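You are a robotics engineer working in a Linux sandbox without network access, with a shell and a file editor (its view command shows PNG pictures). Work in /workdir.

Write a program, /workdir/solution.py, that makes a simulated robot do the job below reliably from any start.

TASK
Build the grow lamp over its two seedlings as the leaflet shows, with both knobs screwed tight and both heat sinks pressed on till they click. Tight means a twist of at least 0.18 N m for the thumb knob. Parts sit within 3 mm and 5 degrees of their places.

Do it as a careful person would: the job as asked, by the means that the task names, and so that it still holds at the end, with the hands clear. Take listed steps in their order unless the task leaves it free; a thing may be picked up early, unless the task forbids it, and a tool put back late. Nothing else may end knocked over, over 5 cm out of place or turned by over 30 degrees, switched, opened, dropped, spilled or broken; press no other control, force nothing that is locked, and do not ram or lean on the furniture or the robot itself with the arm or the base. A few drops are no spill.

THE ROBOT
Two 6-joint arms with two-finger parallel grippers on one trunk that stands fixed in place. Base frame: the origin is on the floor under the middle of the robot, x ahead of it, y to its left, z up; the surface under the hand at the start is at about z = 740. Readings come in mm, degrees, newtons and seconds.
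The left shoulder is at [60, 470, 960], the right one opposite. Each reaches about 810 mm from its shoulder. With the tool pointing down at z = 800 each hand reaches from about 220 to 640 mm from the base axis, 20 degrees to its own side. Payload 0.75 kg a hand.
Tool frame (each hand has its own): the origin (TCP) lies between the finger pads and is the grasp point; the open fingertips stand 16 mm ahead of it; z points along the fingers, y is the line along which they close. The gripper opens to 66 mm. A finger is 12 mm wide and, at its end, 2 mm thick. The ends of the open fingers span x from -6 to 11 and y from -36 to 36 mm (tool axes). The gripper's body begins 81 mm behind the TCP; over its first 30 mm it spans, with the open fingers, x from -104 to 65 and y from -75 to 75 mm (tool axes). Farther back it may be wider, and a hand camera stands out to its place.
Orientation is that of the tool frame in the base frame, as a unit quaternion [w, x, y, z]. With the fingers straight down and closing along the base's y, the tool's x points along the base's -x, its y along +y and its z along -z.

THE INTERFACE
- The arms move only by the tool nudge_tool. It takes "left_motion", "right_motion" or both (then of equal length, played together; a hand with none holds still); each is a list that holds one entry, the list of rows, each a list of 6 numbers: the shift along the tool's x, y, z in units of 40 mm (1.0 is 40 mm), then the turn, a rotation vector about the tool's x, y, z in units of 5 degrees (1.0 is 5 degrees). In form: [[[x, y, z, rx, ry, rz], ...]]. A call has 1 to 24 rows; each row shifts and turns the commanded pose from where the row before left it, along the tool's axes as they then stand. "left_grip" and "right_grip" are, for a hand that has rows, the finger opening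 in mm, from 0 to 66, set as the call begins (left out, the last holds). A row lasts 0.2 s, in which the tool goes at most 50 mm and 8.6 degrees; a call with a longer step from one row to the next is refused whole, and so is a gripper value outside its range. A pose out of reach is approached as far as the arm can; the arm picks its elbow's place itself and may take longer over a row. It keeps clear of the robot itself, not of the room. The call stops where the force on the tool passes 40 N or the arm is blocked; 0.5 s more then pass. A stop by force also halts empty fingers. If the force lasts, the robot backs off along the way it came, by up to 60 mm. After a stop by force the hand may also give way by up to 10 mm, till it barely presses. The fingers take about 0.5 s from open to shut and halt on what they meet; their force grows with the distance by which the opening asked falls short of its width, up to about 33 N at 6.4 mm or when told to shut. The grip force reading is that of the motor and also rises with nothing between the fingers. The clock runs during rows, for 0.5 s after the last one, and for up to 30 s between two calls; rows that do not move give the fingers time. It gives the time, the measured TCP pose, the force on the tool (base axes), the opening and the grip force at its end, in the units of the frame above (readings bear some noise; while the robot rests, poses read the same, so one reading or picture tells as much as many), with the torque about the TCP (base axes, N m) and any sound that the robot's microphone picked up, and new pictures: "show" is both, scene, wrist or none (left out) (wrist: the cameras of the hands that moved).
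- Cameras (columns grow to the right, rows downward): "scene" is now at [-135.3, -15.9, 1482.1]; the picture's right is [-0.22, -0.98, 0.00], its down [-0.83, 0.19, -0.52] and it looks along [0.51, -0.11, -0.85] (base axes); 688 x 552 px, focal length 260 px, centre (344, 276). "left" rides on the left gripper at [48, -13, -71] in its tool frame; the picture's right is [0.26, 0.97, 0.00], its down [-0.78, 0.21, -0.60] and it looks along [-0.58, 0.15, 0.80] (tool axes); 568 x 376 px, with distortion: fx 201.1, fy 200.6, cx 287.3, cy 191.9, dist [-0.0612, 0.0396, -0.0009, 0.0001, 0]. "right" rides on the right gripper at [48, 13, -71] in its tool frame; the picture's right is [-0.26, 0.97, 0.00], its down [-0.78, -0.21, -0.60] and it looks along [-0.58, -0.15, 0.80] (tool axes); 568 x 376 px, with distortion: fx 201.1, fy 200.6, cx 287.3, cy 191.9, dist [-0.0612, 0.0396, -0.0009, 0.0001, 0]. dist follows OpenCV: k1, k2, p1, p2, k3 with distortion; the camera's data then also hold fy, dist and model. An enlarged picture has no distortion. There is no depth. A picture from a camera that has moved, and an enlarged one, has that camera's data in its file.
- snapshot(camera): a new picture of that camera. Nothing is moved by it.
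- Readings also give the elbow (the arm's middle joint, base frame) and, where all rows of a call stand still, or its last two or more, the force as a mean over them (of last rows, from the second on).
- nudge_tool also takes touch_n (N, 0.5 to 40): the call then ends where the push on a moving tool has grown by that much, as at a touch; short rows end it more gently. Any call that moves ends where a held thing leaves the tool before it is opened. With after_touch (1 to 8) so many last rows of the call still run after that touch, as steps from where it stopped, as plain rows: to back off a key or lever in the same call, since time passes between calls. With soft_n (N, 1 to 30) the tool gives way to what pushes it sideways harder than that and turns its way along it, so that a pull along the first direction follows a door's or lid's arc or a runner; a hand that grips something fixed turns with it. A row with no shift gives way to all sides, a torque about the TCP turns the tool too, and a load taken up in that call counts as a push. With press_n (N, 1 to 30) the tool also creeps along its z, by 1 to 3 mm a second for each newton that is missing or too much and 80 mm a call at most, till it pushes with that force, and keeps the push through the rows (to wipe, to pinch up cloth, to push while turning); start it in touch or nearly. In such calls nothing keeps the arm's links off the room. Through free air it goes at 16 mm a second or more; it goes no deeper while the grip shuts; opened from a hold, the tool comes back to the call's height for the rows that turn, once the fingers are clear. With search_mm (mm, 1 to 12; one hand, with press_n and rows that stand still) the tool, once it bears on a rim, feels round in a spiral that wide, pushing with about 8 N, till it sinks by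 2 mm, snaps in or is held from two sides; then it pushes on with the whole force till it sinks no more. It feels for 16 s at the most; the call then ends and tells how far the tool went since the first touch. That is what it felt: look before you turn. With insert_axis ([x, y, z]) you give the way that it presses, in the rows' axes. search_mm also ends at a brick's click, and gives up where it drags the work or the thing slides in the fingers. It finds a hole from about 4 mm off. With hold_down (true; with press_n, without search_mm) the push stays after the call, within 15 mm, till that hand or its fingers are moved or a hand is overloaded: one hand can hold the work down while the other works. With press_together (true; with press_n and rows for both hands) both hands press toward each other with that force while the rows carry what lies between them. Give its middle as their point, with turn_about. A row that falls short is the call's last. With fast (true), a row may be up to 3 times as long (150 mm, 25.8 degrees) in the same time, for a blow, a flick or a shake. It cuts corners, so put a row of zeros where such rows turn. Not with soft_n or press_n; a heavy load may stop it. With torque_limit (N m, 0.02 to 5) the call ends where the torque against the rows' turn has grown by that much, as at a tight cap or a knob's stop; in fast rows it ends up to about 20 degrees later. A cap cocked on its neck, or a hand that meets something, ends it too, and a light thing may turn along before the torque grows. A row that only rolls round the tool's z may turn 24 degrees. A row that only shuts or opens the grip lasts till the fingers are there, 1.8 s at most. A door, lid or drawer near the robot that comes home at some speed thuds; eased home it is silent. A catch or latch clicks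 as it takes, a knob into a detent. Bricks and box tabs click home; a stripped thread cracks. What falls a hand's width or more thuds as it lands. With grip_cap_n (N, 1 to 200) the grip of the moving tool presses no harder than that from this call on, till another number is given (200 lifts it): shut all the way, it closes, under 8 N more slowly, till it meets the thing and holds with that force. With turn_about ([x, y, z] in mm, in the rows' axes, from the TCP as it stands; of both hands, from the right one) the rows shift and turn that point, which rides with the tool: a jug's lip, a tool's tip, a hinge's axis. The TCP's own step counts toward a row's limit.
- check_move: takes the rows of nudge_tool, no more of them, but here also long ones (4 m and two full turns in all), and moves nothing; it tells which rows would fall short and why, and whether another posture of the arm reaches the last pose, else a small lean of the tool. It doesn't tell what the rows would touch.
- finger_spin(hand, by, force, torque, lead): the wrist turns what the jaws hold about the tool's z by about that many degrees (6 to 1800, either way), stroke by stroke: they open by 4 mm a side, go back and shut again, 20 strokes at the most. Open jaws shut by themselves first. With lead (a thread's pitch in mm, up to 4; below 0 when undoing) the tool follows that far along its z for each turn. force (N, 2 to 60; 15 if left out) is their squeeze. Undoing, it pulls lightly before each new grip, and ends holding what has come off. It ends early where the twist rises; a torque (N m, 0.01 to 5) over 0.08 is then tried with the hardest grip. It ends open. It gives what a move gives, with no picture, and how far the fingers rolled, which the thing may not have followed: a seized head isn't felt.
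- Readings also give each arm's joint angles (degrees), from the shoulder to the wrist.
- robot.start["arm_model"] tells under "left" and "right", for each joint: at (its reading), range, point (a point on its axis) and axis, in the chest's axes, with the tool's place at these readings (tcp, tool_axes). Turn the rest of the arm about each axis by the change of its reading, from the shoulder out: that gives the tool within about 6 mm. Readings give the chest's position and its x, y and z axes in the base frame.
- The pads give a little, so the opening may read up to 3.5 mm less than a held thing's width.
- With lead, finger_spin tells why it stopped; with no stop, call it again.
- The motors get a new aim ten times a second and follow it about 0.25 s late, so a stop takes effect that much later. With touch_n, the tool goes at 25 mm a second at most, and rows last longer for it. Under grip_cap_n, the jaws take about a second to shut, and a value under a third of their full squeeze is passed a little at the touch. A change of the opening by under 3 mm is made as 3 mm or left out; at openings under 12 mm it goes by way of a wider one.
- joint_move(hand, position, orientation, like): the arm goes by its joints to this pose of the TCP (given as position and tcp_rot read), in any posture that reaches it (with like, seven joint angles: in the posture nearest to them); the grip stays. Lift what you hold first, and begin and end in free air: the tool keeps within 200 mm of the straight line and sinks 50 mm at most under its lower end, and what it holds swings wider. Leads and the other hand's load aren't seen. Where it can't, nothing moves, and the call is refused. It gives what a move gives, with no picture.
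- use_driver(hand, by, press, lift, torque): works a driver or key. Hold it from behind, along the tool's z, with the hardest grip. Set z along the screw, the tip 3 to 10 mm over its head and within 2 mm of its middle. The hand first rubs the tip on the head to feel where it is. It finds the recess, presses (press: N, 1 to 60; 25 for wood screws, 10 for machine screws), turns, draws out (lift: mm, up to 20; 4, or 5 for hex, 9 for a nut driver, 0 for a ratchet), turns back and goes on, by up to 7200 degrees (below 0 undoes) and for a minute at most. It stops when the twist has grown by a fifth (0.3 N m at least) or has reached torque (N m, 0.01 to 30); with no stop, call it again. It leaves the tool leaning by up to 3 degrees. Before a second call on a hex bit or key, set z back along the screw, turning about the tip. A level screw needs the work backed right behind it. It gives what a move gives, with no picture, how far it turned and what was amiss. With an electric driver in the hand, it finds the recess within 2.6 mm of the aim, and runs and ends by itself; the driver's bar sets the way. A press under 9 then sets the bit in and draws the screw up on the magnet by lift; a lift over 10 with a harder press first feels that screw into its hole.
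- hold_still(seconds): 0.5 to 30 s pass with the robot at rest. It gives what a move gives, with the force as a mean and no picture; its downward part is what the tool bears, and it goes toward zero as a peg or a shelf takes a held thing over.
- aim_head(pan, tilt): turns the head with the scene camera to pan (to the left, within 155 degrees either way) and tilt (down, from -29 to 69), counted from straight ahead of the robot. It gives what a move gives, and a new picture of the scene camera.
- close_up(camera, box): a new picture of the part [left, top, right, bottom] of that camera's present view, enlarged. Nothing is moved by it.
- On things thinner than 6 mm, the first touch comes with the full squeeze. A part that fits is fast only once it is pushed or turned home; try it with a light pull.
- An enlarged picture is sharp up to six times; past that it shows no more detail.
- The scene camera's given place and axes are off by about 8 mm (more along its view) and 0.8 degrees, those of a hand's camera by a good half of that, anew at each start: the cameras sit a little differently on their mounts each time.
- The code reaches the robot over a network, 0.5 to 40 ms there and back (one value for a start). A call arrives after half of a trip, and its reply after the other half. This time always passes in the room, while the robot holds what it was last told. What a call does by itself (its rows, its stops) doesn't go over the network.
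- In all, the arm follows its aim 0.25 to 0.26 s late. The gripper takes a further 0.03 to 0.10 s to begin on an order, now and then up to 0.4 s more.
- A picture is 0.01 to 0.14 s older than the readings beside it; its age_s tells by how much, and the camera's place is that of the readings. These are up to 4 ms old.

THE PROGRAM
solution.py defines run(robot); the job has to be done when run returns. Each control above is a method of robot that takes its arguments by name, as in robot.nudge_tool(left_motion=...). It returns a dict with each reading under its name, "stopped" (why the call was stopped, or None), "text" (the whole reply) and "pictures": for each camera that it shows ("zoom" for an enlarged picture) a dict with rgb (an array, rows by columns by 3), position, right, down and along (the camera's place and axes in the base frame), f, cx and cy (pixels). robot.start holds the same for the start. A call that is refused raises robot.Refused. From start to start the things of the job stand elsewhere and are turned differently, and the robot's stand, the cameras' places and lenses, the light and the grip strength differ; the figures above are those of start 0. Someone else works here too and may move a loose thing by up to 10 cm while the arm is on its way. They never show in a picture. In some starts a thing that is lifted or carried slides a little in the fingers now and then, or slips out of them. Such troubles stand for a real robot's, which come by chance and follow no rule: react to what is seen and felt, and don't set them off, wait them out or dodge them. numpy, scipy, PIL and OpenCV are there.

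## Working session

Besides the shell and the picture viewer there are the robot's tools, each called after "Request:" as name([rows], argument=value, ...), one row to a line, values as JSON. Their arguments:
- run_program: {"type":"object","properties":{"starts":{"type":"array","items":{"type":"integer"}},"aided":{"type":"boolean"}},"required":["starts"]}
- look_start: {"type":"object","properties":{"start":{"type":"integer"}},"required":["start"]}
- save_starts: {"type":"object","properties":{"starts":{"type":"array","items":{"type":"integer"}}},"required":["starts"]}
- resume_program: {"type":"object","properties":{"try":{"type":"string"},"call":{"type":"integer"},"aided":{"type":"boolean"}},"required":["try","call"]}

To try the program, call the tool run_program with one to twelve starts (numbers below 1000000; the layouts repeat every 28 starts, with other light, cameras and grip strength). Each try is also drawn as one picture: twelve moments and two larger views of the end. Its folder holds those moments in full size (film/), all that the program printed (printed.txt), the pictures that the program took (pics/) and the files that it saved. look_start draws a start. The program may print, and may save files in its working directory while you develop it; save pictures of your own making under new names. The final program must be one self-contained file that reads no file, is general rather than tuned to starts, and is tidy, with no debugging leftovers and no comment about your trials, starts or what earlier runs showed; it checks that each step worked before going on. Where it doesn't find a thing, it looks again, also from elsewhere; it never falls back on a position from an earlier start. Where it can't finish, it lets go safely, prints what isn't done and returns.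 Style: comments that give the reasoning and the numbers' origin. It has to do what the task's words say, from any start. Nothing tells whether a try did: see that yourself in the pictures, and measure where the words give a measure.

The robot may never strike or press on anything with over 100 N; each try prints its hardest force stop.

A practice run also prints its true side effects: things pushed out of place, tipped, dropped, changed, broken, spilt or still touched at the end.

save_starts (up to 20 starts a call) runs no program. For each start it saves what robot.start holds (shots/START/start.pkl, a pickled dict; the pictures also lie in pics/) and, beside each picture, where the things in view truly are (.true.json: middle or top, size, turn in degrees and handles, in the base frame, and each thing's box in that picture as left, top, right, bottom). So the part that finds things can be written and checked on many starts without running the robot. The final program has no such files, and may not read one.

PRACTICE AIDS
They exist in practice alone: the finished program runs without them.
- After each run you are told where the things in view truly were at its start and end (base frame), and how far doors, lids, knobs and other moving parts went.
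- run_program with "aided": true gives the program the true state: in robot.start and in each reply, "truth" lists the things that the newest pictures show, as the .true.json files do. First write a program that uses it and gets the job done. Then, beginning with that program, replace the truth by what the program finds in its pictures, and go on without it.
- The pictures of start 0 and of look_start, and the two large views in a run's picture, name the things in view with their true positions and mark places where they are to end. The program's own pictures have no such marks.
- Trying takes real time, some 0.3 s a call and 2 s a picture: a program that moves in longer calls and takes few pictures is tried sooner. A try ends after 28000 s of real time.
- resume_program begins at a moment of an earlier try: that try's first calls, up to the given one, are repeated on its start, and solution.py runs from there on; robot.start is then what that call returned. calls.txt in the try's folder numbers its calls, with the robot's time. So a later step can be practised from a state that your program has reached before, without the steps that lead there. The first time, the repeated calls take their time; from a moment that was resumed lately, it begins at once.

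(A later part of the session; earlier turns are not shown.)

```bash
cd /workdir && export OMP_NUM_THREADS=1 && python3 dev/show.py 050_start111 198 199 200 202 && wc -l src/*.py
```

```text
   105 src/00_head.py
   147 src/10_shapes.py
   186 src/15_parts.py
   168 src/20_vision.py
   202 src/30_arm.py
   260 src/40_rig.py
   281 src/45_survey.py
   257 src/50_plan.py
   271 src/55_handling.py
   340 src/60_job.py
  2217 total
```

```bash
cd /workdir && cat src/60_job.py
```

```text
# ---------------------------------------------------------------- the job

PITCH = 1.2  # of the studs' thread (mm a turn)
FREE_RUN = 2145  # degrees; the thread is six turns deep, so no knob meets the bar sooner
NIP = 12  # degrees; fingers that slip much farther than this on a seated knob roll off it and drag the lamp
TIGHT = 0.2  # N m beyond the friction; the task asks for 0.18


class Builder(Handler):
    """Builds the lamp in the leaflet's order."""

    def stroke(self, arm, knob, tool, span, force=20):
        """Grip the knob with the hand at tool, turn it clockwise by up to span, let go and come back.

        Near its seat it is watched nip by nip. Gives the number of the nip at which it stayed behind, or 0.
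        """
        axis, start, angle, nips, stalled = knob.at, knob.turned, 0, 0, False

        def joints(angles):
            """The hand follows the thread, and presses by 3 mm till that has caught."""
            return [arm.angles(raised(swivel(axis, -angle) @ tool, -PITCH * angle / 360 - 3 * (start < 300)))
                    for angle in angles]

        self.shut(arm, KNOB, force)
        while angle + NIP <= span and not stalled:
            step = np.clip(FREE_RUN - knob.turned, NIP, min(135, span - angle))
            arm.follow(joints(np.linspace(angle, angle + step, int(step / 8) + 2)), 40, 0)
            angle, knob.turned = angle + step, knob.turned + step
            knob.pose = expected = raised(swivel(axis, -step) @ knob.pose, -PITCH * step / 360)
            knob.twists.append(arm.twist)
            if knob.turned > FREE_RUN:
                nips += 1
                stalled = not self.sight(arm, knob) or wrap(yaw_of(knob.pose) - yaw_of(expected), 45) > NIP / 2
        arm.relax()
        arm.grip(42)
        # An upright hand only turns its last joint, and may do that fast.
        fast = bool(tilt_of(tool) > 177)
        arm.follow(joints(np.linspace(angle, 0, 28)), 110 if fast else 35, fast=fast)
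        return nips * stalled

    def screw(self, knob, place):
        """Run a knob down its stud till it stays behind the fingers and needs enough twist; tells if it is on."""
        cost, *choice = cheapest((cost + 500 / span, arm, grip, span) for arm in self.arms
                                 for cost, grip, span in self.strokes(arm, knob, place))
        if cost == np.inf:
            raise Trouble("no hand can turn the knob")
        arm, grip, span = choice
        arm.opening, stalls, tight = KNOB.opening, 0, False

        def centred():
            """The hand's pose for a stroke, from a new look. A knob that is missed twice has come off."""
            if not self.sight(arm, knob, sink=4, tilt=2):
                if not knob.measured:
                    self.forget(knob)
                knob.measured = False
                raise Trouble("the knob is not seen on its stud")
            return upright(knob.at, yaw_of(place.pose)) @ KNOB.grip(*grip)

        self.travel(arm, raised(upright(knob.at, yaw_of(place.pose)) @ KNOB.grip(*grip), KNOB.hover))
        self.reach_down(arm, KNOB, centred())
        while not tight and stalls < 5 and knob.turned < FREE_RUN + 1080:
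            tool = centred()
            if norm((arm.tool - tool)[:3, 3]) > 2:
                arm.glide(tool, side=1.2, spin=3)
            # Squeezed with 20 N the knob slips at about 0.3 N m; each new grip on a stalled one is harder.
            nip = self.stroke(arm, knob, tool, span, 20 + 4 * stalls)
            stalls = stalls + 1 if nip == 1 else min(nip, 1)
            tight = stalls > 1 and max(knob.twists[-stalls:]) - np.median(knob.twists) > TIGHT
        self.let_go(arm, KNOB)
        # A knob that has not sunk after all those turns has not caught the thread, and is put on anew.
        knob.fitted = bool(stalls or knob.at[2] < place.pose[2, 3] + KNOB.thread - 2)
        self.doubts += ["a knob may not be tight"] * (knob.fitted and not tight)
        return knob.fitted

    def visit(self, thing, kind):
        """Bring the handier hand over a part on the lamp; gives the arm, and that kind's grip in the part's frame."""
        cost, *choice = self.best_grip(kind, thing.pose, self.ground(thing))
        if cost == np.inf:
            raise Trouble(f"no hand reaches the {kind.name} on the lamp")
        arm, grip = choice
        arm.opening = kind.opening
        self.travel(arm, raised(standing(thing.pose) @ kind.grip(*grip), kind.hover))
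        return arm, kind.grip(*grip)

    def straighten(self, sink, bar):
        """Check that the fins run across the bar, and turn the heat sink with its shade if they don't."""
        for tries_left in (2, 1, 0):
            arm, grip = self.visit(sink, SINK)
            if not self.sight(arm, sink):
                raise Trouble("the heat sink is not seen on the lamp")
            self.sight(arm, bar)
            # Half of the 5 degrees that are allowed is left for the error of this measurement.
            if abs(wrap(yaw_of(bar.pose) - yaw_of(sink.pose), 180)) < 2.5:
                return True
            if tries_left:
                self.reach_down(arm, SINK, standing(sink.pose) @ grip)
                self.shut(arm, SINK, 15)
                self.sight(arm, sink)
                askew = wrap(yaw_of(bar.pose) - yaw_of(sink.pose), 180)
                arm.line(swivel(sink.at, askew) @ arm.true_pose(arm.plan), 5, 0)
                self.let_go(arm, SINK)
        self.doubts.append("a heat sink's fins may be askew")
        return True

    def press(self, sink):
        """Push a heat sink straight down, harder and harder, till it snaps."""
        arm, grip = self.visit(sink, FINS)
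        tool = standing(sink.pose) @ grip
        arm.glide(raised(tool, 5), side=1.2, spin=3)
        arm.line(raised(tool, -2), 3, 0)
        seat, tip, drift = arm.tool, (0, 0, 16), np.zeros(3)
        for force in range(10, 54, 4):
            # The joints are springs of unlike stiffness; each is led by just what it bears under an upright force.
            joints, axes, here = arm.chain(arm.q + arm.zero)
            torques = np.cross(axes, apply(here, tip) - joints) @ UP * -force / 1000
            miss = apply(here, tip) - apply(seat, tip)
            drift = (drift - 0.5 * miss) * (1, 1, 0) + miss * UP
            lead = arm.angles(shifted(seat, drift)) + np.degrees(torques / STIFFNESS)
            if arm.follow(np.linspace(arm.plan, lead, 3)[1:], None, 0) or self.snapped or norm(miss) > 8:
                break
        arm.relax()
        arm.line(raised(arm.tool, FINS.hover + 5), 8, 0)
        if not self.snapped:
            raise Trouble("the heat sink has not snapped on")
        return True

    def carry(self, thing, arm, grip, place, end):
        """Take the thing to a place; tells whether it is there."""
        if not self.pick(arm, thing, grip):
            return False
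        self.snapped = False
        self.put(arm, place, end)
        if thing.kind.thread and place.carrier:
            # A first stroke starts the thread. From then on the knob is not lifted: that would pull the post out.
            arm.load, thing.fitted, thing.turned = None, True, 0
            self.stroke(arm, thing, arm.tool, 45)
        self.let_go(arm, thing.kind)
        return thing.fitted or self.snapped or self.sits(arm, thing, place)

    def set_aside(self, thing, taboo=np.zeros((0, 3))):
        starts = {arm: self.grips(arm, thing.kind, thing.pose, self.ground(thing)) for arm in self.arms}
        cost, *move = self.plan_aside(thing, starts, taboo)
        if cost < np.inf:
            self.carry(thing, *move)
        return cost < np.inf

    def right(self, thing):
        """Make the next move that stands a fallen part up again; tells whether there is one."""
        cost, *move = self.plan_righting(thing)
        if cost == np.inf:
            return False
        arm, grip, kind, change, spot = move
        if self.pick(arm, thing, grip):
            thing.kind, arm.hold = kind, arm.hold @ inv(change)
            thing.pose, grip = arm.tool @ arm.hold, (heading_of(inv(arm.hold)), np.nan, 0)
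            arm.source = spot.pose, grip
            self.put(arm, spot, grip)
            self.let_go(arm, kind)
            # It may roll or wobble as it is let go, and the turn of its fins or lobes is not known.
            thing.pose, thing.measured = upright((*thing.at[:2], TABLE), yaw_of(thing.pose)), False
        return True

    def drag(self, bar, arm, tools):
        """Pull the bar along with the shut fingers in one of its big holes, then find it anew."""
        planned = bar.pose
        arm.opening = 0.0
        if not self.approach(arm, bar, tools[0]) or span_of(planned, bar.pose) > 8:
            return
        first, last = (shifted(m, (bar.pose - planned)[:3, 3] * (1, 1, 0)) for m in (tools[0], tools[-1]))
        self.reach_down(arm, BAR, first)
        arm.line(last, 8, 0)
        arm.line(between(last, first, 1 / len(tools)), 8, 0)
        arm.line(raised(arm.tool, BAR.hover), 10, 0)
        self.forget(bar)
        self.survey(last[:3, 3])

    def make_room(self, things, coming=(), gone=()):
        """Do the next thing that brings one of these parts within reach: set a neighbour aside, or drag it."""
        cost, *way = cheapest((*self.plan_room(thing, coming, gone), thing) for thing in things)
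        if cost < np.inf:
            aside, taboo, drag, thing = way
            if not aside:
                return self.drag(thing, *drag)
            if any(self.set_aside(other, taboo) for other in sorted(aside, key=lambda other: -other.kind.height)):
                return None
        for thing in things:
            if not thing.measured:
                self.phantoms += (thing,)
                self.forget(thing)
        raise Trouble(f"no grip reaches the {things[0].kind.name}")

    def free_bar(self):
        """Work towards a grip on the bar that will still be possible beside pots and posts; tells if there is one."""
        coming, gone = self.lamp()[:4], self.loose(POT, POST)
        for bar in self.loose(BAR):
            if self.best_grip(BAR, bar.pose, self.ground(bar, *gone, coming=coming))[0] == np.inf:
                self.make_room([bar], coming, gone)
                return False
        return True

    def open_up(self):
        """Fetch one part out that the standing lamp would shut in; tells whether none is left."""
        lamp = self.lamp()
        for thing in self.loose(KNOB, SHADE, MODULE, SINK):
            now, later = (self.best_grip(thing.kind, thing.pose, self.ground(thing, coming=coming))[0]
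                          for coming in ((), lamp))
            if later > max(4.5, now + 1.5) and self.set_aside(thing):
                return False
        return True

    def fit_one(self, kind, place):
        """Make the next move that gets a part of this kind into the place; gives the part once it is there."""
        self.goal = kind, place
        if not self.loose(kind, *kind.falls):
            self.fallen += (kind,)
            raise Trouble(f"no loose {kind.name} is to be seen")
        # One that has dropped into the place stays if it is seated, and else is the one to move.
        astray = [thing for thing in self.loose(kind) if norm(thing.at - place.pose[:3, 3]) < 30]
        for thing in astray:
            if not thing.measured and self.sits(self.visit(thing, kind)[0], thing, place):
                thing.fitted = True
                return thing
        cost, *move = cheapest((*self.plan(thing, place), thing) for thing in astray or self.loose(kind))
        if cost == np.inf:
            return self.make_room(astray or self.loose(kind, *kind.falls))
        arm, grip, target, end, thing = move
        if self.carry(thing, arm, grip, target, end) and target is place:
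            thing.fitted = True
            return thing
        return None

    def fasten(self, place):
        """Make the next move that gets a knob onto this stud and tight; tells whether it is."""
        if knob := self.fitted_at(KNOB, place.pose):
            return self.screw(knob, place)
        self.fit_one(KNOB, place)
        return False

    def cap(self, place, seats):
        """Make the next move that gets a heat sink into this place; first, each seat must have its light module."""
        for seat in seats:
            if not self.fitted_at(MODULE, seat.pose):
                self.fit_one(MODULE, seat)
                return None
        return self.fit_one(SINK, place)

    def recover(self):
        """After a mishap: get clear, set down what is still held, and see where everything stands."""
        self.call("hold_still", seconds=1)
        for arm in self.arms:
            arm.plan = arm.q  # a move may have been cut short
            if arm.lost_load():
                self.things.remove(arm.load)
                self.fallen += (arm.load.kind.proper,)
                arm.load = None
            if not arm.load and 3 < arm.gap < 60:
                arm.grip(min(66, arm.gap + 12))
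        arm = self.active
        near = arm.tool[:3, 3]
        if arm.slack(raised(arm.tool, 40)) > -2:
            arm.line(raised(arm.tool, 40), 10, 0)
        if thing := arm.load:
            source, grip = arm.source
            cost, *move = self.plan_aside(thing, {arm: {grip: 0}})
            self.put(arm, *move[2:] if cost < np.inf else (Place(None, source[:3, 3], yaw=yaw_of(source)), grip))
            self.let_go(arm, thing.kind)
            if not self.sight(arm, thing, sink=6, tilt=3):
                self.forget(thing)
        self.survey(near)

    def persist(self, step, *arguments):
        """Repeat a step till it gives a result; a mishap is put right and the step taken up again."""
        mishaps, upset = 0, False
        for _ in range(25):
            try:
                if upset:
                    self.recover()
                    upset = False
                if any(self.right(thing) for thing in self.things if thing.kind is not thing.kind.proper):
                    continue
                if result := step(*arguments):
                    return result
            except Trouble as trouble:
                mishaps, upset = mishaps + 1, True
                if mishaps > 4:
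                    raise
                print("Mishap:", trouble)
        raise Trouble("the same step is tried over and over")

    def mount(self, kind, place):
        return self.persist(self.fit_one, kind, place)

    def build(self):
        """The leaflet's steps. Each place is given in its carrier's frame, with the depth to which the part sinks."""
        sides = (1, -1)
        saucer = self.mount(SAUCER, Place(self.base, (0, 0, PLATE), 6))
        self.persist(self.free_bar)
        for side in sides:
            self.mount(POT, Place(saucer, (side * HOLE, 0, 2.5), 10))
        self.persist(self.open_up)
        posts = [self.mount(POST, Place(self.base, (side * STUD, 0, PLATE), 38 - PLATE)) for side in sides]
        bar = self.mount(BAR, Studs(posts))
        for post in posts:
            self.persist(self.fasten, Place(post, (0, 0, SHOULDER + BAR_TOP), POST_TOP - SHOULDER - BAR_TOP))
        shades = [self.mount(SHADE, Place(bar, (side * HOLE, 0, -12), 26)) for side in sides]
        seats = [Place(shade, (0, 0, 37), 7) for shade in shades]
        for seat in seats:
            self.mount(MODULE, seat)
        for shade in shades:
            sink = self.persist(self.cap, Place(shade, (0, 0, 37), 7, over=11, guide=bar), seats)
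            if not self.snapped:
                self.persist(self.press, sink)
        for sink in self.all(SINK):
            self.persist(self.straighten, sink, bar)

    def withdraw(self):
        """Leave the work with empty hands, well clear of it."""
        try:
            if any(arm.load for arm in self.arms):
                self.recover()
            for arm in self.arms:
                self.park(arm)
        except Trouble as trouble:
            print("Not done: getting the hands clear;", trouble)


def run(robot):
    """Build the lamp, get the hands clear, and say what is left undone."""
    builder = Builder(robot)
    try:
        builder.prepare()
        builder.build()
    except Trouble as trouble:
        print("Giving up:", trouble)
    builder.withdraw()
    undone = builder.doubts + [f"{left} x {kind.name} not fitted" for kind, count in STOCK.items() if kind is not HOLDER
                               for left in [count - sum(thing.fitted for thing in builder.all(kind))] if left]
    print("Not done: " + "; ".join(undone) if undone else "The lamp is built.")
```

View /workdir/pics/a.png

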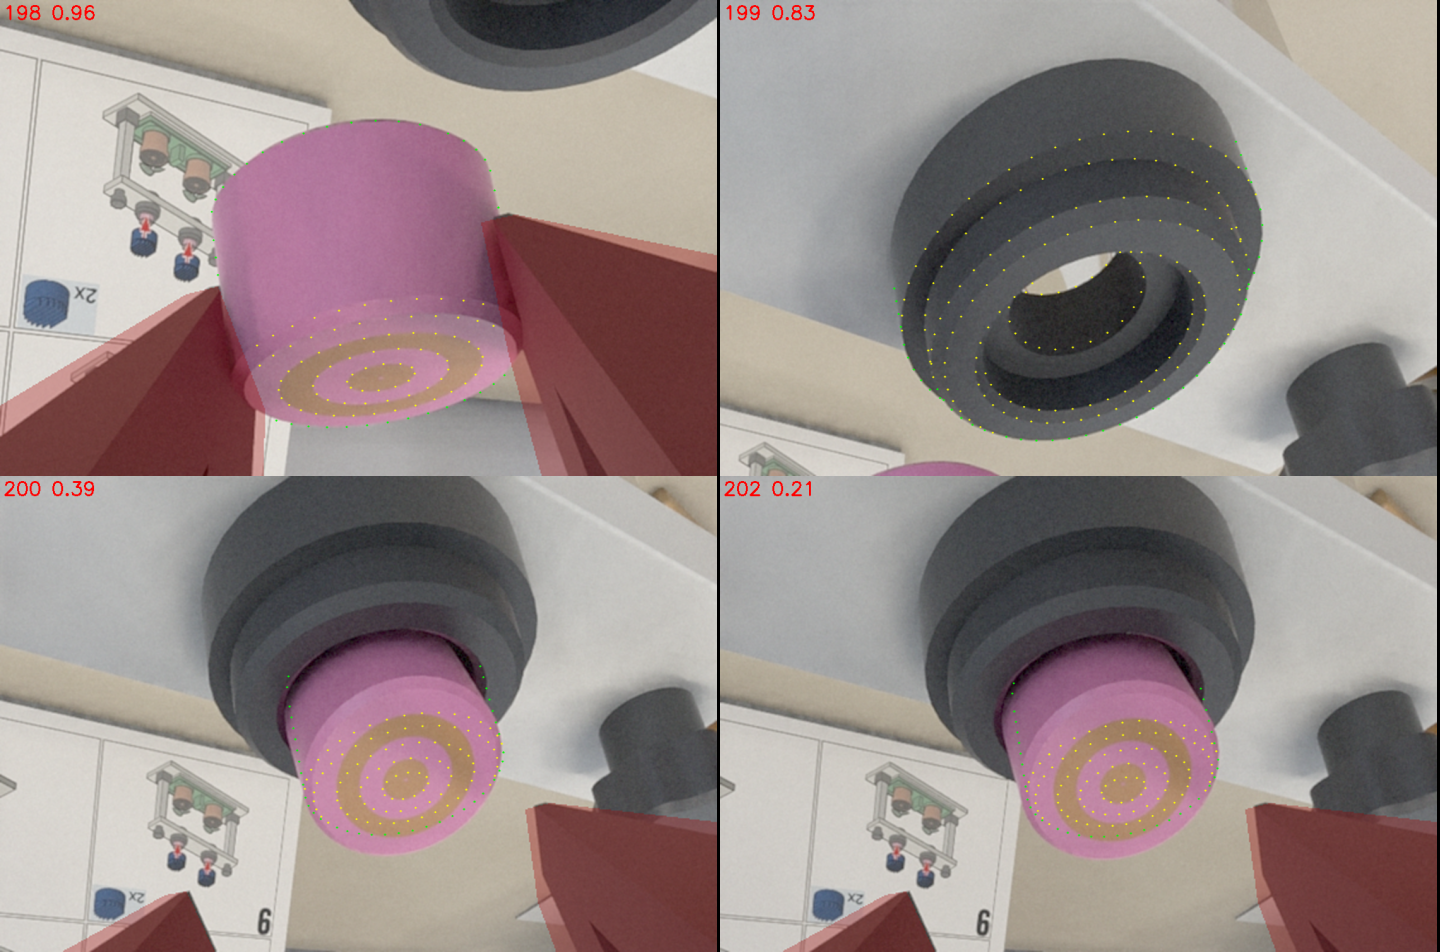

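```bash
cd /workdir && cat src/55_handling.py
```

```text
# ---------------------------------------------------------------- picking and placing

class Handler(Planner):
    """Picks parts up and puts them in their places, looking before and after each contact."""

    sought = None

    def sight(self, arm, thing, sink=3.0, tilt=0.7, least=SEEN):
        """Measure a part with the hand's camera; gives how well it matches, or 0 if it isn't about where it was."""
        kind = thing.kind
        reach, spin = (8, 8) if thing.measured else (14, 12 if kind.radius > 40 else 90)
        spin = min(90 if kind is KNOB else spin, kind.symmetry / 2)
        view = self.view(arm, apply(thing.pose, kind.shape.hull), reach + 3)
        m, share, _ = locate([view], kind.shape, thing.pose, (reach, reach, sink, 0, 0, spin),
                             (5, 5, sink / 2, tilt, tilt, 5 if spin else 0.01), self.others(thing))
        if share <= least:
            return 0.0
        thing.pose, thing.measured = m, True
        return share

    def sight_load(self, arm):
        """Measure how the load lies in the fingers; it may have slid or swung between the pads."""
        thing, kind = arm.load, arm.load.kind
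        hull = apply(thing.pose, kind.shape.hull)
        view = self.view(arm, np.vstack([hull, hull - (kind.slide + 5) * UP]), 5)
        held, pads = view.tool @ arm.hold, upright(apply(view.tool, (0, 0, 9)), yaw_of(view.tool))
        spin = 12 if kind in (KNOB, SINK) else 0  # these two may turn as the fingers shut
        # The fingers' gap shows that it is there, so a poorer match will do against a background of its colour.
        best = 0.7 * SEEN
        for swing in (0, -8, 8, -16, 16, -24, 24):
            for slide in (0, *np.arange(5, kind.slide + 11, 6), -5):
                m = pads @ pose(by=(0, swing, 0)) @ inv(pads) @ raised(held, -slide)
                found, share, _ = locate([view], kind.shape, m, (3.5, 2.5, 3.5, 0, 4, spin),
                                         (3, 2, 3, 1, 5, 3 if kind.symmetry else .01), frame=inv(m) @ pads)
                # A swing is rare, and it fits part of a round outline by chance: it must match clearly better.
                share -= 0.008 * max(0, norm(turn_of(inv(held[:3, :3]) @ found[:3, :3])[:2]) - 3)
                if share > best:
                    arm.hold, best = inv(view.tool) @ found, share + 0.04
                if best > 0.84:
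                    break
            if best > 0.6 and swing >= 0:
                break
        thing.pose = arm.tool @ arm.hold

    def sight_mark(self, arm, place, mark, kind, earlier=()):
        """Measure the place with the camera that measures the part, so that their errors cancel.

        Earlier views from elsewhere are fitted along with this one. Gives the view if the mark was seen.
        """
        hull, focus, found = apply(mark.pose, mark.kind.shape.hull), place.focus(mark), []
        frame = inv(mark.pose) @ upright(focus, yaw_of(mark.pose))
        for reach, spin in ((4, 2 * (mark.kind is BAR)), (12, 5 * mark.kind.keyed)):
            view = self.view(arm, hull[norm(hull - focus, axis=1) < kind.surround], reach + 1)
            freedom = (3, 3, 1.5, .4, .4, 1 + spin if mark.kind.symmetry else .01)
            m, share, _ = locate([view], mark.kind.shape, mark.pose, (reach, reach, 2, 0, 0, spin), freedom,
                                 self.others(mark), frame)
            found.append((share, m, view))
            if share > SEEN + 0.1:
                break
        share, m, view = max(found, key=lambda match: match[0])
        if share < SEEN:
            return None
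        if earlier:
            m = fit([view, *earlier], mark.kind.shape, m, freedom, others=self.others(mark), frame=frame)[0]
        if norm((m - mark.pose)[:2, 3]) > 6:
            self.move_lamp(mark.pose, m)
        mark.pose, mark.seen_from = m, norm(view.camera[:3, 3] - focus)
        return view

    def approach(self, arm, thing, tool):
        """Go over the thing and measure it. One that is not there is searched for, and False is given."""
        self.travel(arm, raised(tool, thing.kind.hover))
        # A part that was shifted along itself or overturned still matches in part. So a fair match counts only
        # where the part has just been searched for, or where leaves may hide it.
        fresh, self.sought = self.sought is thing.kind, None
        least = SEEN if fresh or thing.kind is POT else SEEN + 0.2
        propped = thing.kind.proper in self.fallen and thing.at[2] > TABLE + 3
        if self.sight(arm, thing, 6, 3, least) if propped else self.sight(arm, thing, least=least):
            return True
        self.sought, self.phantoms = thing.kind, self.phantoms + (thing,) * fresh
        self.forget(thing)
        self.survey(thing.at)
        return False

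    def reach_down(self, arm, kind, tool):
        """From over a part down to its grip."""
        arm.glide(raised(tool, kind.hover - 6), side=1.2, spin=1.5)
        arm.line(raised(tool, 4), 10)
        # A stretched arm may stay this high by friction alone. Each further move puts the aim more right.
        for _ in range(3):
            if arm.tool[2, 3] > tool[2, 3] + 10 and arm.push > 9:
                break
            arm.line(tool)
            if abs(arm.tool[2, 3] - tool[2, 3]) < 1.5:
                break
        if arm.tool[2, 3] > tool[2, 3] + 6:
            raise Trouble(f"the fingers met something over the {kind.name}")

    def shut(self, arm, kind, force):
        gap = arm.grip(0, force, 4)
        if not kind.width - 4.5 < gap < kind.width + 2:
            raise Trouble(f"the fingers shut to {gap} mm on the {kind.name}")

    def pick(self, arm, thing, grip):
        """Take the thing with that grip. Gives False, with nothing touched, if it stands otherwise than planned."""
        kind, planned, guessed = thing.kind, thing.pose, not thing.measured
        arm.opening = kind.opening
        if not self.approach(arm, thing, kind.stance(planned) @ kind.grip(*grip)):
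            return False
        turned = wrap(yaw_of(thing.pose) - yaw_of(planned))
        if kind.keyed and abs(turned) > 6:
            return False
        tool = kind.stance(thing.pose) @ kind.grip(grip[0] - turned * (not kind.keyed), *grip[1:])
        # The head's camera places things only to some millimetres, which is too coarse for a narrow squeeze.
        # A post is left out: from the side, its turn and its distance can't be told apart.
        for other in self.loose(POT, KNOB, SHADE, MODULE, SINK):
            if not other.measured and in_way(apply(tool, gripper_points(kind.opening)), other, 15):
                guessed |= bool(self.sight(arm, other))
        if guessed and self.strain(arm, tool, kind.opening, self.ground(thing), kind.hover) == np.inf:
            return False
        self.reach_down(arm, kind, tool)
        self.shut(arm, kind, kind.force)
        # The fingers centre the part between them.
        arm.load, arm.hold, arm.source, arm.width = thing, inv(arm.tool) @ thing.pose, (thing.pose, grip), kind.width
        arm.hold[1, 3] -= apply(arm.hold, inv(thing.pose)[:3] @ np.append(tool[:3, 3], 1))[1]
        arm.line(raised(arm.tool, 30), 10, 0)
        return True

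    def let_go(self, arm, kind):
        """Ease off, open, and rise clear of the part."""
        arm.relax()
        arm.load = None
        arm.grip(kind.opening, rows=2)
        arm.line(raised(arm.tool, kind.hover), 12)

    def peeks(self, arm, place, mark, tool):
        """Three unlike poses near the place from which the camera sees that mark past the load, the best first."""
        ground, thing, clear = self.ground(), arm.load, place.clear + arm.load.kind.slide
        level, focus = upright(tool[:3, 3], yaw_of(tool)), place.focus(mark)
        found = [(-np.inf, raised(tool, clear + 20))]
        # The bar hides its far stud till the hand goes towards that or swings the bar aside.
        # The camera of a leant hand looks nearly level, and sees what is below only from farther back.
        far, lean = apply(inv(level), focus)[0] * (thing.kind is BAR), 180 - tilt_of(tool)
        backs = np.arange(min(far, 0) - 25, max(far, 2 * lean) + 26, 25)
        for back, aside, above, swing in itertools.product(backs, (-50, -25, 0, 25, 50), (20, 35),
                                                           (0, -30, 30) if abs(far) > 70 else (0,)):
            m = shifted(swivel(tool[:3, 3], swing) @ tool, level[:3, :3] @ (back, aside, clear + above))
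            if arm.slack(m) < 0 or ground.headroom(self.body(arm, arm.angles(m), arm.gap))[0] < 8:
                continue
            view = self.masked(View(arm.lens, m @ arm.mount), arm, m)
            edges = view.outline(mark.kind.shape, mark.pose, [(thing.kind.shape, m @ arm.hold)])[0]
            seen = edges.weight[norm(apply(mark.pose, edges.at) - focus, axis=1) < thing.kind.surround].sum()
            found.append((np.log(1 + seen * view.scale(focus)) - norm([back, aside, above, 3 * swing]) / 250, m))
        chosen = []
        for _, m in sorted(found, key=lambda option: -option[0]):
            if all(span_of(m, other) > 45 for other in chosen):
                chosen.append(m)
        return chosen[:3]

    def sight_place(self, arm, place, tool, looks):
        """Measure the load, and each mark of its place from that many sides; the nearest mark comes last."""
        views = []
        for mark in sorted(place.marks, key=lambda mark: -norm(place.focus(mark) - tool[:3, 3])):
            views = []
            for m in self.peeks(arm, place, mark, tool):
                if len(views) < looks:
                    self.travel(arm, m)
                    self.sight_load(arm)
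                    views += filter(None, [self.sight_mark(arm, place, mark, arm.load.kind, views)])
        if not views:
            raise Trouble(f"the place for the {arm.load.kind.name} is not seen")

    def put(self, arm, place, grip):
        """Bring the load into its place, with that grip's heading; it is still held afterwards."""
        kind = arm.load.kind
        # The load's turn at its place follows from how it lies in the fingers.
        turned = wrap(grip[0] - heading_of(inv(arm.hold)))
        turned = np.round(turned / kind.symmetry) * kind.symmetry if kind.keyed and place.carrier else turned

        def seated():
            return place.pose @ upright((0, 0, 0), turned) @ inv(arm.hold)

        if not place.carrier:
            self.travel(arm, raised(seated(), 20 + kind.slide))
            self.sight_load(arm)
            arm.line(raised(seated(), 12))
            if self.lower(arm, place, seated(), 12) > 7:
                self.clutter[norm(MAP_POINTS - place.at, axis=2) < 20] = TABLE + 30
                raise Trouble(f"the {kind.name} does not come down on the table")
            return
        for attempt in range(4):
            # One look leaves the distance in doubt, so there are two if it wasn't enough.
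            self.sight_place(arm, place, seated(), 2 if attempt else 1)
            if self.feel_in(arm, place, seated, attempt):
                return
        raise Trouble(f"the {kind.name} does not go in")

    def feel_in(self, arm, place, seated, attempt):
        """Try the spot that was measured, then a spiral round it; tells whether the load went in."""
        kind, least, enough = arm.load.kind, -np.inf, place.depth / 2
        if kind.thread:
            # A knob slides on by only 3 mm, too little to tell by sight alone. So its height on top of the stud
            # is felt first: off its bore, along the line of the pads, which keep it from tipping.
            top = self.tap(arm, place, seated() @ pose((0, 6 * (-1) ** attempt, 0)))
            least, enough = kind.thread / 2, kind.thread + np.clip(top - kind.thread - 1.6, 0, 2.4)
            self.back_off(arm, place, top)
        for i, radius in enumerate((0, 1.0, 1.3, 1.6, 1.9, 2.2)):
            angle, tool = 2.4 * (7 * attempt + i), seated()  # the golden angle spreads the tries evenly
            twist = 0.5 * radius * kind.per_mm * np.sin(1.7 * angle) * (kind in (SAUCER, POST, BAR))
            aside = radius * np.array([np.cos(angle), np.sin(angle), 0])
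            height = self.tap(arm, place, shifted(swivel(tool[:3, 3], twist) @ tool, aside))
            if least < height < enough:
                return True
            self.back_off(arm, place, height)
        return False

    def back_off(self, arm, place, height):
        arm.line(raised(arm.tool, max(place.depth + 12 - height, 12)), 8, 0)
        self.sight_load(arm)

    def lower(self, arm, place, tool, level):
        """From that level over the tool's pose, lower the load till it is held up; gives its height over its seat."""
        seat = (tool @ arm.hold)[2, 3]
        height = arm.load.at[2] - seat
        while level > -9:
            # The arm presses with 2 N for each mm that it stays behind, so steps are short near the rim and the seat.
            before, step = height, 7 if 8 < height < place.depth - 4 else 4
            level -= step
            arm.line(raised(tool, level), 3, 0)
            height = arm.load.at[2] - seat
            if height > level + 2.5 and (height > before - step / 3 or height < 1.5 or arm.push > 22):
                break
        return height

    def tap(self, arm, place, tool):
        """Bring the load straight down on its place once; gives how high over its seat it then is."""
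        load, level = arm.load, place.depth + 4
        if norm((arm.tool - tool)[:2, 3]) > 8:
            arm.line(raised(tool, max(place.clear + 18, (arm.true_pose(arm.plan) - tool)[2, 3] - 10)))
            arm.line(raised(tool, level + 10))
        arm.glide(raised(tool, level), arm.hold[:3, 3], 0.6, 0.5 * load.kind.per_mm)
        height = self.lower(arm, place, tool, level)
        # The bar swings between the pads if only one end finds its stud, and a knob's slide in them would mislead.
        if load.kind is KNOB or load.kind is BAR and height < place.depth - 4:
            self.sight_load(arm)
            ends = np.outer((-1, 1), (STUD * (load.kind is BAR), 0, 0))
            height = apply(load.pose, ends)[:, 2].max() - place.pose[2, 3]
        return height

    def sits(self, arm, thing, place):
        """Whether the part under the open hand is seen seated in its place."""
        level = upright((*thing.at[:2], place.pose[2, 3]), yaw_of(thing.pose))
        share = self.sight(arm, thing, sink=6, tilt=3)
        if share and place.holds(thing):
            return True
        # An outline may catch on the wrong edges. So the place is measured from this very pose, and the part is
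        # sought once more, level on its seat; that counts if it matches about as well.
        for mark in place.marks:
            self.sight_mark(arm, place, mark, thing.kind)
        found, thing.pose = thing.pose, level
        if not self.sight(arm, thing, sink=2, least=max(SEEN, share - 0.05)):
            thing.pose = found
            if not share:
                self.fallen += (thing.kind,)
                self.forget(thing)
                raise Trouble(f"the {thing.kind.name} is not seen where it was put")
        if not place.holds(thing):
            self.fallen += (thing.kind,)
        return place.holds(thing)
```

```bash
cd /workdir && cat src/40_rig.py
```

```text
# ---------------------------------------------------------------- what stands on the table

CELL, MAP_CORNER, MAP_SIZE = 2.5, np.array([100.0, -800.0]), np.array([360, 640])
STAND_FRONT, STAND_TOP = 182.0, 842.0  # the robot's own base plate, as far as check_move keeps the hands off it


def cells_of(points):
    return np.clip((points[..., :2] - MAP_CORNER) / CELL + 0.5, 0, MAP_SIZE - 1).astype(np.int32)


def disc(radius):
    return cv2.getStructuringElement(cv2.MORPH_ELLIPSE, (2 * int(round(radius)) + 1,) * 2)


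class Ground:
    """A height map of the clutter and the given things, widened by a small margin and by a large one.

    A plan for later keeps spare mm more of room and of reach, since all will be measured anew by then.
    """

    def __init__(self, clutter, things, spare=0.0):
        self.spare, tops = spare, np.full(MAP_SIZE, TABLE, np.float32)
        hulls = [apply(thing.pose, hull) for thing in things for hull in thing.kind.bulk]
        for hull in sorted(hulls, key=lambda hull: hull[:, 2].max()):
            cv2.fillConvexPoly(tops, cv2.convexHull(cells_of(hull)[:, ::-1].copy()), float(hull[:, 2].max()))
        tops[:int((STAND_FRONT - MAP_CORNER[0]) / CELL)] = STAND_TOP
        self.tops = np.maximum(tops, clutter)
        self.near, self.wide = (cv2.dilate(self.tops, disc(margin / CELL)) for margin in (2.5 + spare, 15))

    def headroom(self, points):
        """The least height of the points above the map, with the small margin and with the large one."""
        x, y = cells_of(points).T
        return (points[:, 2] - self.near[x, y]).min(), (points[:, 2] - self.wide[x, y]).min()

    def rest(self, kind, m):
        """How a part that falls at m comes to lie: on the plane over all that is under it with the lowest middle."""
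        under = np.linspace(0, 0.9 * kind.shape.hull[::5] * (1, 1, 0), 10).reshape(-1, 3)
        tops = self.tops[tuple(cells_of(apply(standing(m), under)).T)]
        a, b, height = linprog(UP, -(under + UP), -tops, bounds=[(-1, 1), (-1, 1), (0, None)]).x
        return upright((*m[:2, 3], height), yaw_of(m)) @ pose(by=np.degrees(np.arctan((b, -a, 0))))


# ---------------------------------------------------------------- the robot as a whole

class Rig:
    """Both arms and the cameras, and what is known of the table."""

    def __init__(self, robot):
        self.robot, self.arms, self.things = robot, [], []
        self.arms = [Arm(self, name) for name in ("right", "left")]
        self.clutter = np.full(MAP_SIZE, TABLE, np.float32)
        self.active, self.snapped, self.doubts = self.arms[0], False, []

    def call(self, name, **arguments):
        """Use one of the robot's controls, and take in its readings."""
        try:
            reply = getattr(self.robot, name)(**arguments)
        except self.robot.Refused as refusal:
            raise Trouble(f"{name} was refused: {refusal}") from None
        if "left_position" in reply:
            self.snapped |= bool(re.search("snap|click", str(reply.get("heard"))))
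            for arm in self.arms:
                arm.read(reply)
                if arm.load:
                    arm.load.pose = arm.tool @ arm.hold
        return reply

    def all(self, kind):
        return [thing for thing in self.things if thing.kind.proper is kind]

    def loose(self, *kinds):
        return [thing for thing in self.things if thing.kind in kinds and not thing.fitted]

    def fitted_at(self, kind, m):
        """The built-in part of this kind that is straight over or under m, if there is one."""
        return next((thing for thing in self.all(kind) if thing.fitted and norm((thing.pose - m)[:2, 3]) < HOLE), None)

    def ground(self, *without, coming=()):
        without += tuple(arm.load for arm in self.arms)
        things = [thing for thing in self.things if thing not in without] + list(coming)
        return Ground(self.clutter, things, 5 * bool(coming))

    # ------------------------------------------------------------ moving

    def body(self, arm, q, gap, load=True):
        """Points on the hand, its load and the forearm at these joint angles."""
        joints, _, tool = arm.chain(q + arm.zero)
        forearm = np.linspace(joints[3], joints[2], 14)[:, None] + grid((-36, 36), (-36, 36), (-42, -42), pitch=18)
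        points = [apply(tool, gripper_points(gap)), forearm.reshape(-1, 3)]
        if load and arm.load:
            points.append(apply(tool @ arm.hold, arm.load.kind.shape.hull[::3]) - arm.load.kind.slide * UP)
        return np.vstack(points)

    def route(self, arm, goal):
        """Joint angles along a way to the goal: up, across as low as is safe, and down."""
        ground, ends = self.ground(), (arm.tool, goal)

        def aloft(m, height):
            m = raised(m, max(0, height - m[2, 3]))
            x, y, z = m[:3, 3] - HAND * m[:3, 2] - arm.shoulder
            excess = max(0, 1 - np.sqrt(STRETCH ** 2 - z ** 2) / np.hypot(x, y))
            return shifted(m, (-excess * x, -excess * y, 0))

        def climb(m, height):
            """Straight up from m; where the wrist would run out of its range, it stays as it is."""
            path = [arm.angles(m)]
            for z in np.linspace(m[2, 3], height, 9)[1:]:
                q = arm.angles(aloft(m, z))
                path.append(q if arm.slack(arm.true_pose(q)) > -2 else np.r_[q[:3], path[-1][3:]])
            return path

        def headroom(path):
            return np.min([(*ground.headroom(points), points[:, 2].min())
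                           for points in (self.body(arm, q, max(arm.gap, arm.opening)) for q in path)], axis=0)

        # Long moves stay above the small loose parts, wherever they may have got to.
        tallest = max([0] + [thing.kind.height for thing in self.loose(POT, SHADE, SINK) if thing is not arm.load])
        floor = TABLE + (max(tallest, 30) + 15) * (norm((goal - ends[0])[:2, 3]) > 70)
        allowed = min(0, *(headroom([arm.angles(m)])[0] for m in ends)) - 1
        lowest = min(m[2, 3] for m in ends)
        # A way round in front of the lamp is taken only if it saves much height.
        for _, height, detour in sorted((height + 90 * detour, height, detour) for detour in (0, 1)
                                        for height in np.arange(lowest, 1160, 15)):
            up, down = (climb(m, height) for m in ends)
            marks = [up[-1], down[-1]]
            if detour:
                middle = arm.true_pose(np.mean(marks, axis=0))
                middle[0, 3] = self.base.at[0] - 160
                marks.insert(1, arm.angles(aloft(middle, height)))
            across = [q for a, b in zip(marks, marks[1:])
                      for q in np.linspace(a, b, int(np.abs((b - a) * (1, 1, 1, .4, .4, .25)).max() / 1.5) + 2)]
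            if all(wide > 12 and low > floor for _, wide, low in (headroom([q]) for q in across)) and \
                    headroom(up + down)[0] > allowed and all(arm.slack(arm.true_pose(q)) > -2 for q in marks):
                return up + across + down[::-1]
        raise Trouble(f"the {arm.name} arm finds no free way")

    def travel(self, arm, goal):
        """Bring this arm to the goal, with the other one parked."""
        self.active = arm
        for other in self.arms:
            if other is not arm:
                self.park(other)
        stop = arm.follow(self.route(arm, goal), 35)
        if stop:
            raise Trouble(f"the {arm.name} arm was stopped on its way: {stop}")
        if span_of(arm.tool, goal) > 6:
            arm.line(goal)

    def park(self, arm):
        """Out of the other arm's way and out of the head camera's sight of the parts."""
        spot = tool_pose((250, -arm.sign * 480, 1030))
        if norm(arm.tool[:3, 3] - spot[:3, 3]) > 30:
            arm.follow(self.route(arm, spot), 40)

    # ------------------------------------------------------------ looking with a hand's camera

    def view(self, arm, points, margin=6.0):
        """An enlarged picture of these points and margin mm round them, with the fingers masked."""
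        lens = arm.lens
        size = np.array(lens["rgb"].shape[1::-1])
        seen = apply(inv(arm.tool @ arm.mount), points)
        depth = np.maximum(seen[:, 2:], 20)
        low, high = (np.clip((lens["cx"], lens["cy"]) + lens["f"] * (seen[:, :2] + sign * margin) / depth, 0, size)
                     for sign in (-1, 1))
        low, high = low.min(0), high.max(0)
        half = size / 2 * max(1 / 6, *((high - low) / size))
        middle = np.clip((low + high) / 2, half, size - half)
        picture = self.call("close_up", camera=arm.name, box=[*map(float, middle - half), *map(float, middle + half)])
        picture = picture["pictures"]["zoom"]
        # The joints creep a little after a move, so their angles are taken from the picture's own data.
        q = arm.solve(camera_pose(picture) @ inv(arm.nominal_mount))
        view = self.masked(View(picture, arm.true_pose(q) @ arm.mount), arm, arm.true_pose(q))
        view.q = q
        return view

    def masked(self, view, arm, tool):
        view.tool = tool
        for side in (-1, 1):
            sections = apply(tool, finger_sections(arm.gap, side))
            for pair in zip(sections, sections[1:]):
                view.block(np.vstack(pair))
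        return view

    def others(self, thing):
        """The things that may stand in the way of a look at this one."""
        return [(other.kind.shape, other.pose) for other in self.things
                if other is not thing and norm((other.at - thing.at)[:2]) < 260]

    # ------------------------------------------------------------ calibration

    def vantages(self, arm, target, count, distances):
        """Poses that see the target well, in postures as unlike each other as the room allows."""
        ground, found = self.ground(), []
        towards = np.degrees(np.arctan2(*(target - arm.shoulder)[1::-1]))
        for heading, lean, roll, distance in itertools.product(range(-80, 81, 20), (-10, 5, 20, 35), (-45, 0, 45),
                                                               distances):
            m = tool_pose(target, towards + heading, lean) @ pose(by=(0, 0, roll)) @ pose((-10, 0, -distance))
            if arm.slack(m) > 3 and ground.headroom(self.body(arm, arm.angles(m), 66))[1] > 55:
                found.append(arm.angles(m))
        if not found:
            return []
        found = np.array(found)
        scaled = found / (found.std(0) + 1)
        chosen = [norm(scaled - scaled.mean(0), axis=1).argmin()]
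        while len(chosen) < count:
            chosen.append(norm(scaled[:, None] - scaled[chosen], axis=2).min(1).argmax())
        order = chosen[:1] + sorted(chosen[1:], key=lambda i: found[i, 5])
        return [arm.true_pose(found[i]) for i in order]

    def calibrate(self, base):
        """Find the joints' zero errors and the cameras' true mounts from several looks at the base."""
        sights, first = {}, base.pose
        # Expected errors: the joints, the cameras (from the task's text), and the base as the head saw it.
        spread = np.array(([1, 1, 1, 2, 2, 2] + [3, 3, 3, .35, .35, .35]) * 2 + [20, 20, 2])
        x = np.zeros(27)

        def misfit(guess):
            for arm, own in zip(self.arms, guess[:24].reshape(2, 12)):
                arm.zero, arm.mount = own[:6], pose(own[6:9], own[9:]) @ arm.nominal_mount
            base.pose = first @ upright((*guess[24:26], 0), guess[26])
            misses = [guess / spread]
            for (arm, view), (_, seen, whiten) in sights.items():
                drift = inv(arm.true_pose(view.q) @ arm.mount @ seen) @ base.pose
                misses.append(whiten @ np.r_[drift[:3, 3], turn_of(drift[:3, :3])])
            return np.concatenate(misses)

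        def measure(arm, view, doubts):
            """Seek the base within the first of these distances, and farther out while the match is poor."""
            view.camera, matches = arm.true_pose(view.q) @ arm.mount, []
            for doubt in doubts:
                _, m = view.search(BASE.shape, base.pose, np.array((1, 1, .4, 0, 0, .2)) * doubt, self.others(base))
                matches.append(fit([view], BASE.shape, m, (20, 20, 20, 4, 4, 4),
                                   (7, 5, 3, 2, 1.3, 1)[2 * (doubt < 5):], self.others(base)))
                if matches[-1][1] > 0.75:
                    break
            m, share, cover = max(matches, key=lambda match: match[1])
            if share > max(0.55, sights.get((arm, view), [0])[0] - 0.02):
                # The arm model itself is good to about 0.4 mm and 0.15 degrees.
                whiten = inv(np.linalg.cholesky(cover + np.diag([.16] * 3 + [.02] * 3)))
                sights[arm, view] = share, inv(view.camera) @ m, whiten
                x[:] = least_squares(misfit, x, x_scale=spread, loss="soft_l1", f_scale=2, max_nfev=12).x
                misfit(x)

        def look_round(arm, distances):
            """Match seven views from these distances; gives how many of all the arm's views are matched."""
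            views = []
            for m in self.vantages(arm, base.at + 15 * UP, 7, distances):
                self.travel(arm, m)
                views.append(self.view(arm, apply(base.pose, BASE.shape.hull), 25 if views else 55))
                measure(arm, views[-1], (55, 25) if len(views) == 1 else (10, 25, 55))
            # The first views were matched from a poor guess and may have caught on wrong edges.
            for view in views + views:
                measure(arm, view, (3, 10))
            return sum(seer is arm for seer, _ in sights)

        for arm in self.arms:
            if look_round(arm, (150, 210)) < 6 and look_round(arm, (180, 240)) < 6:
                raise Trouble(f"the {arm.name} hand's camera can't make out the base")
```

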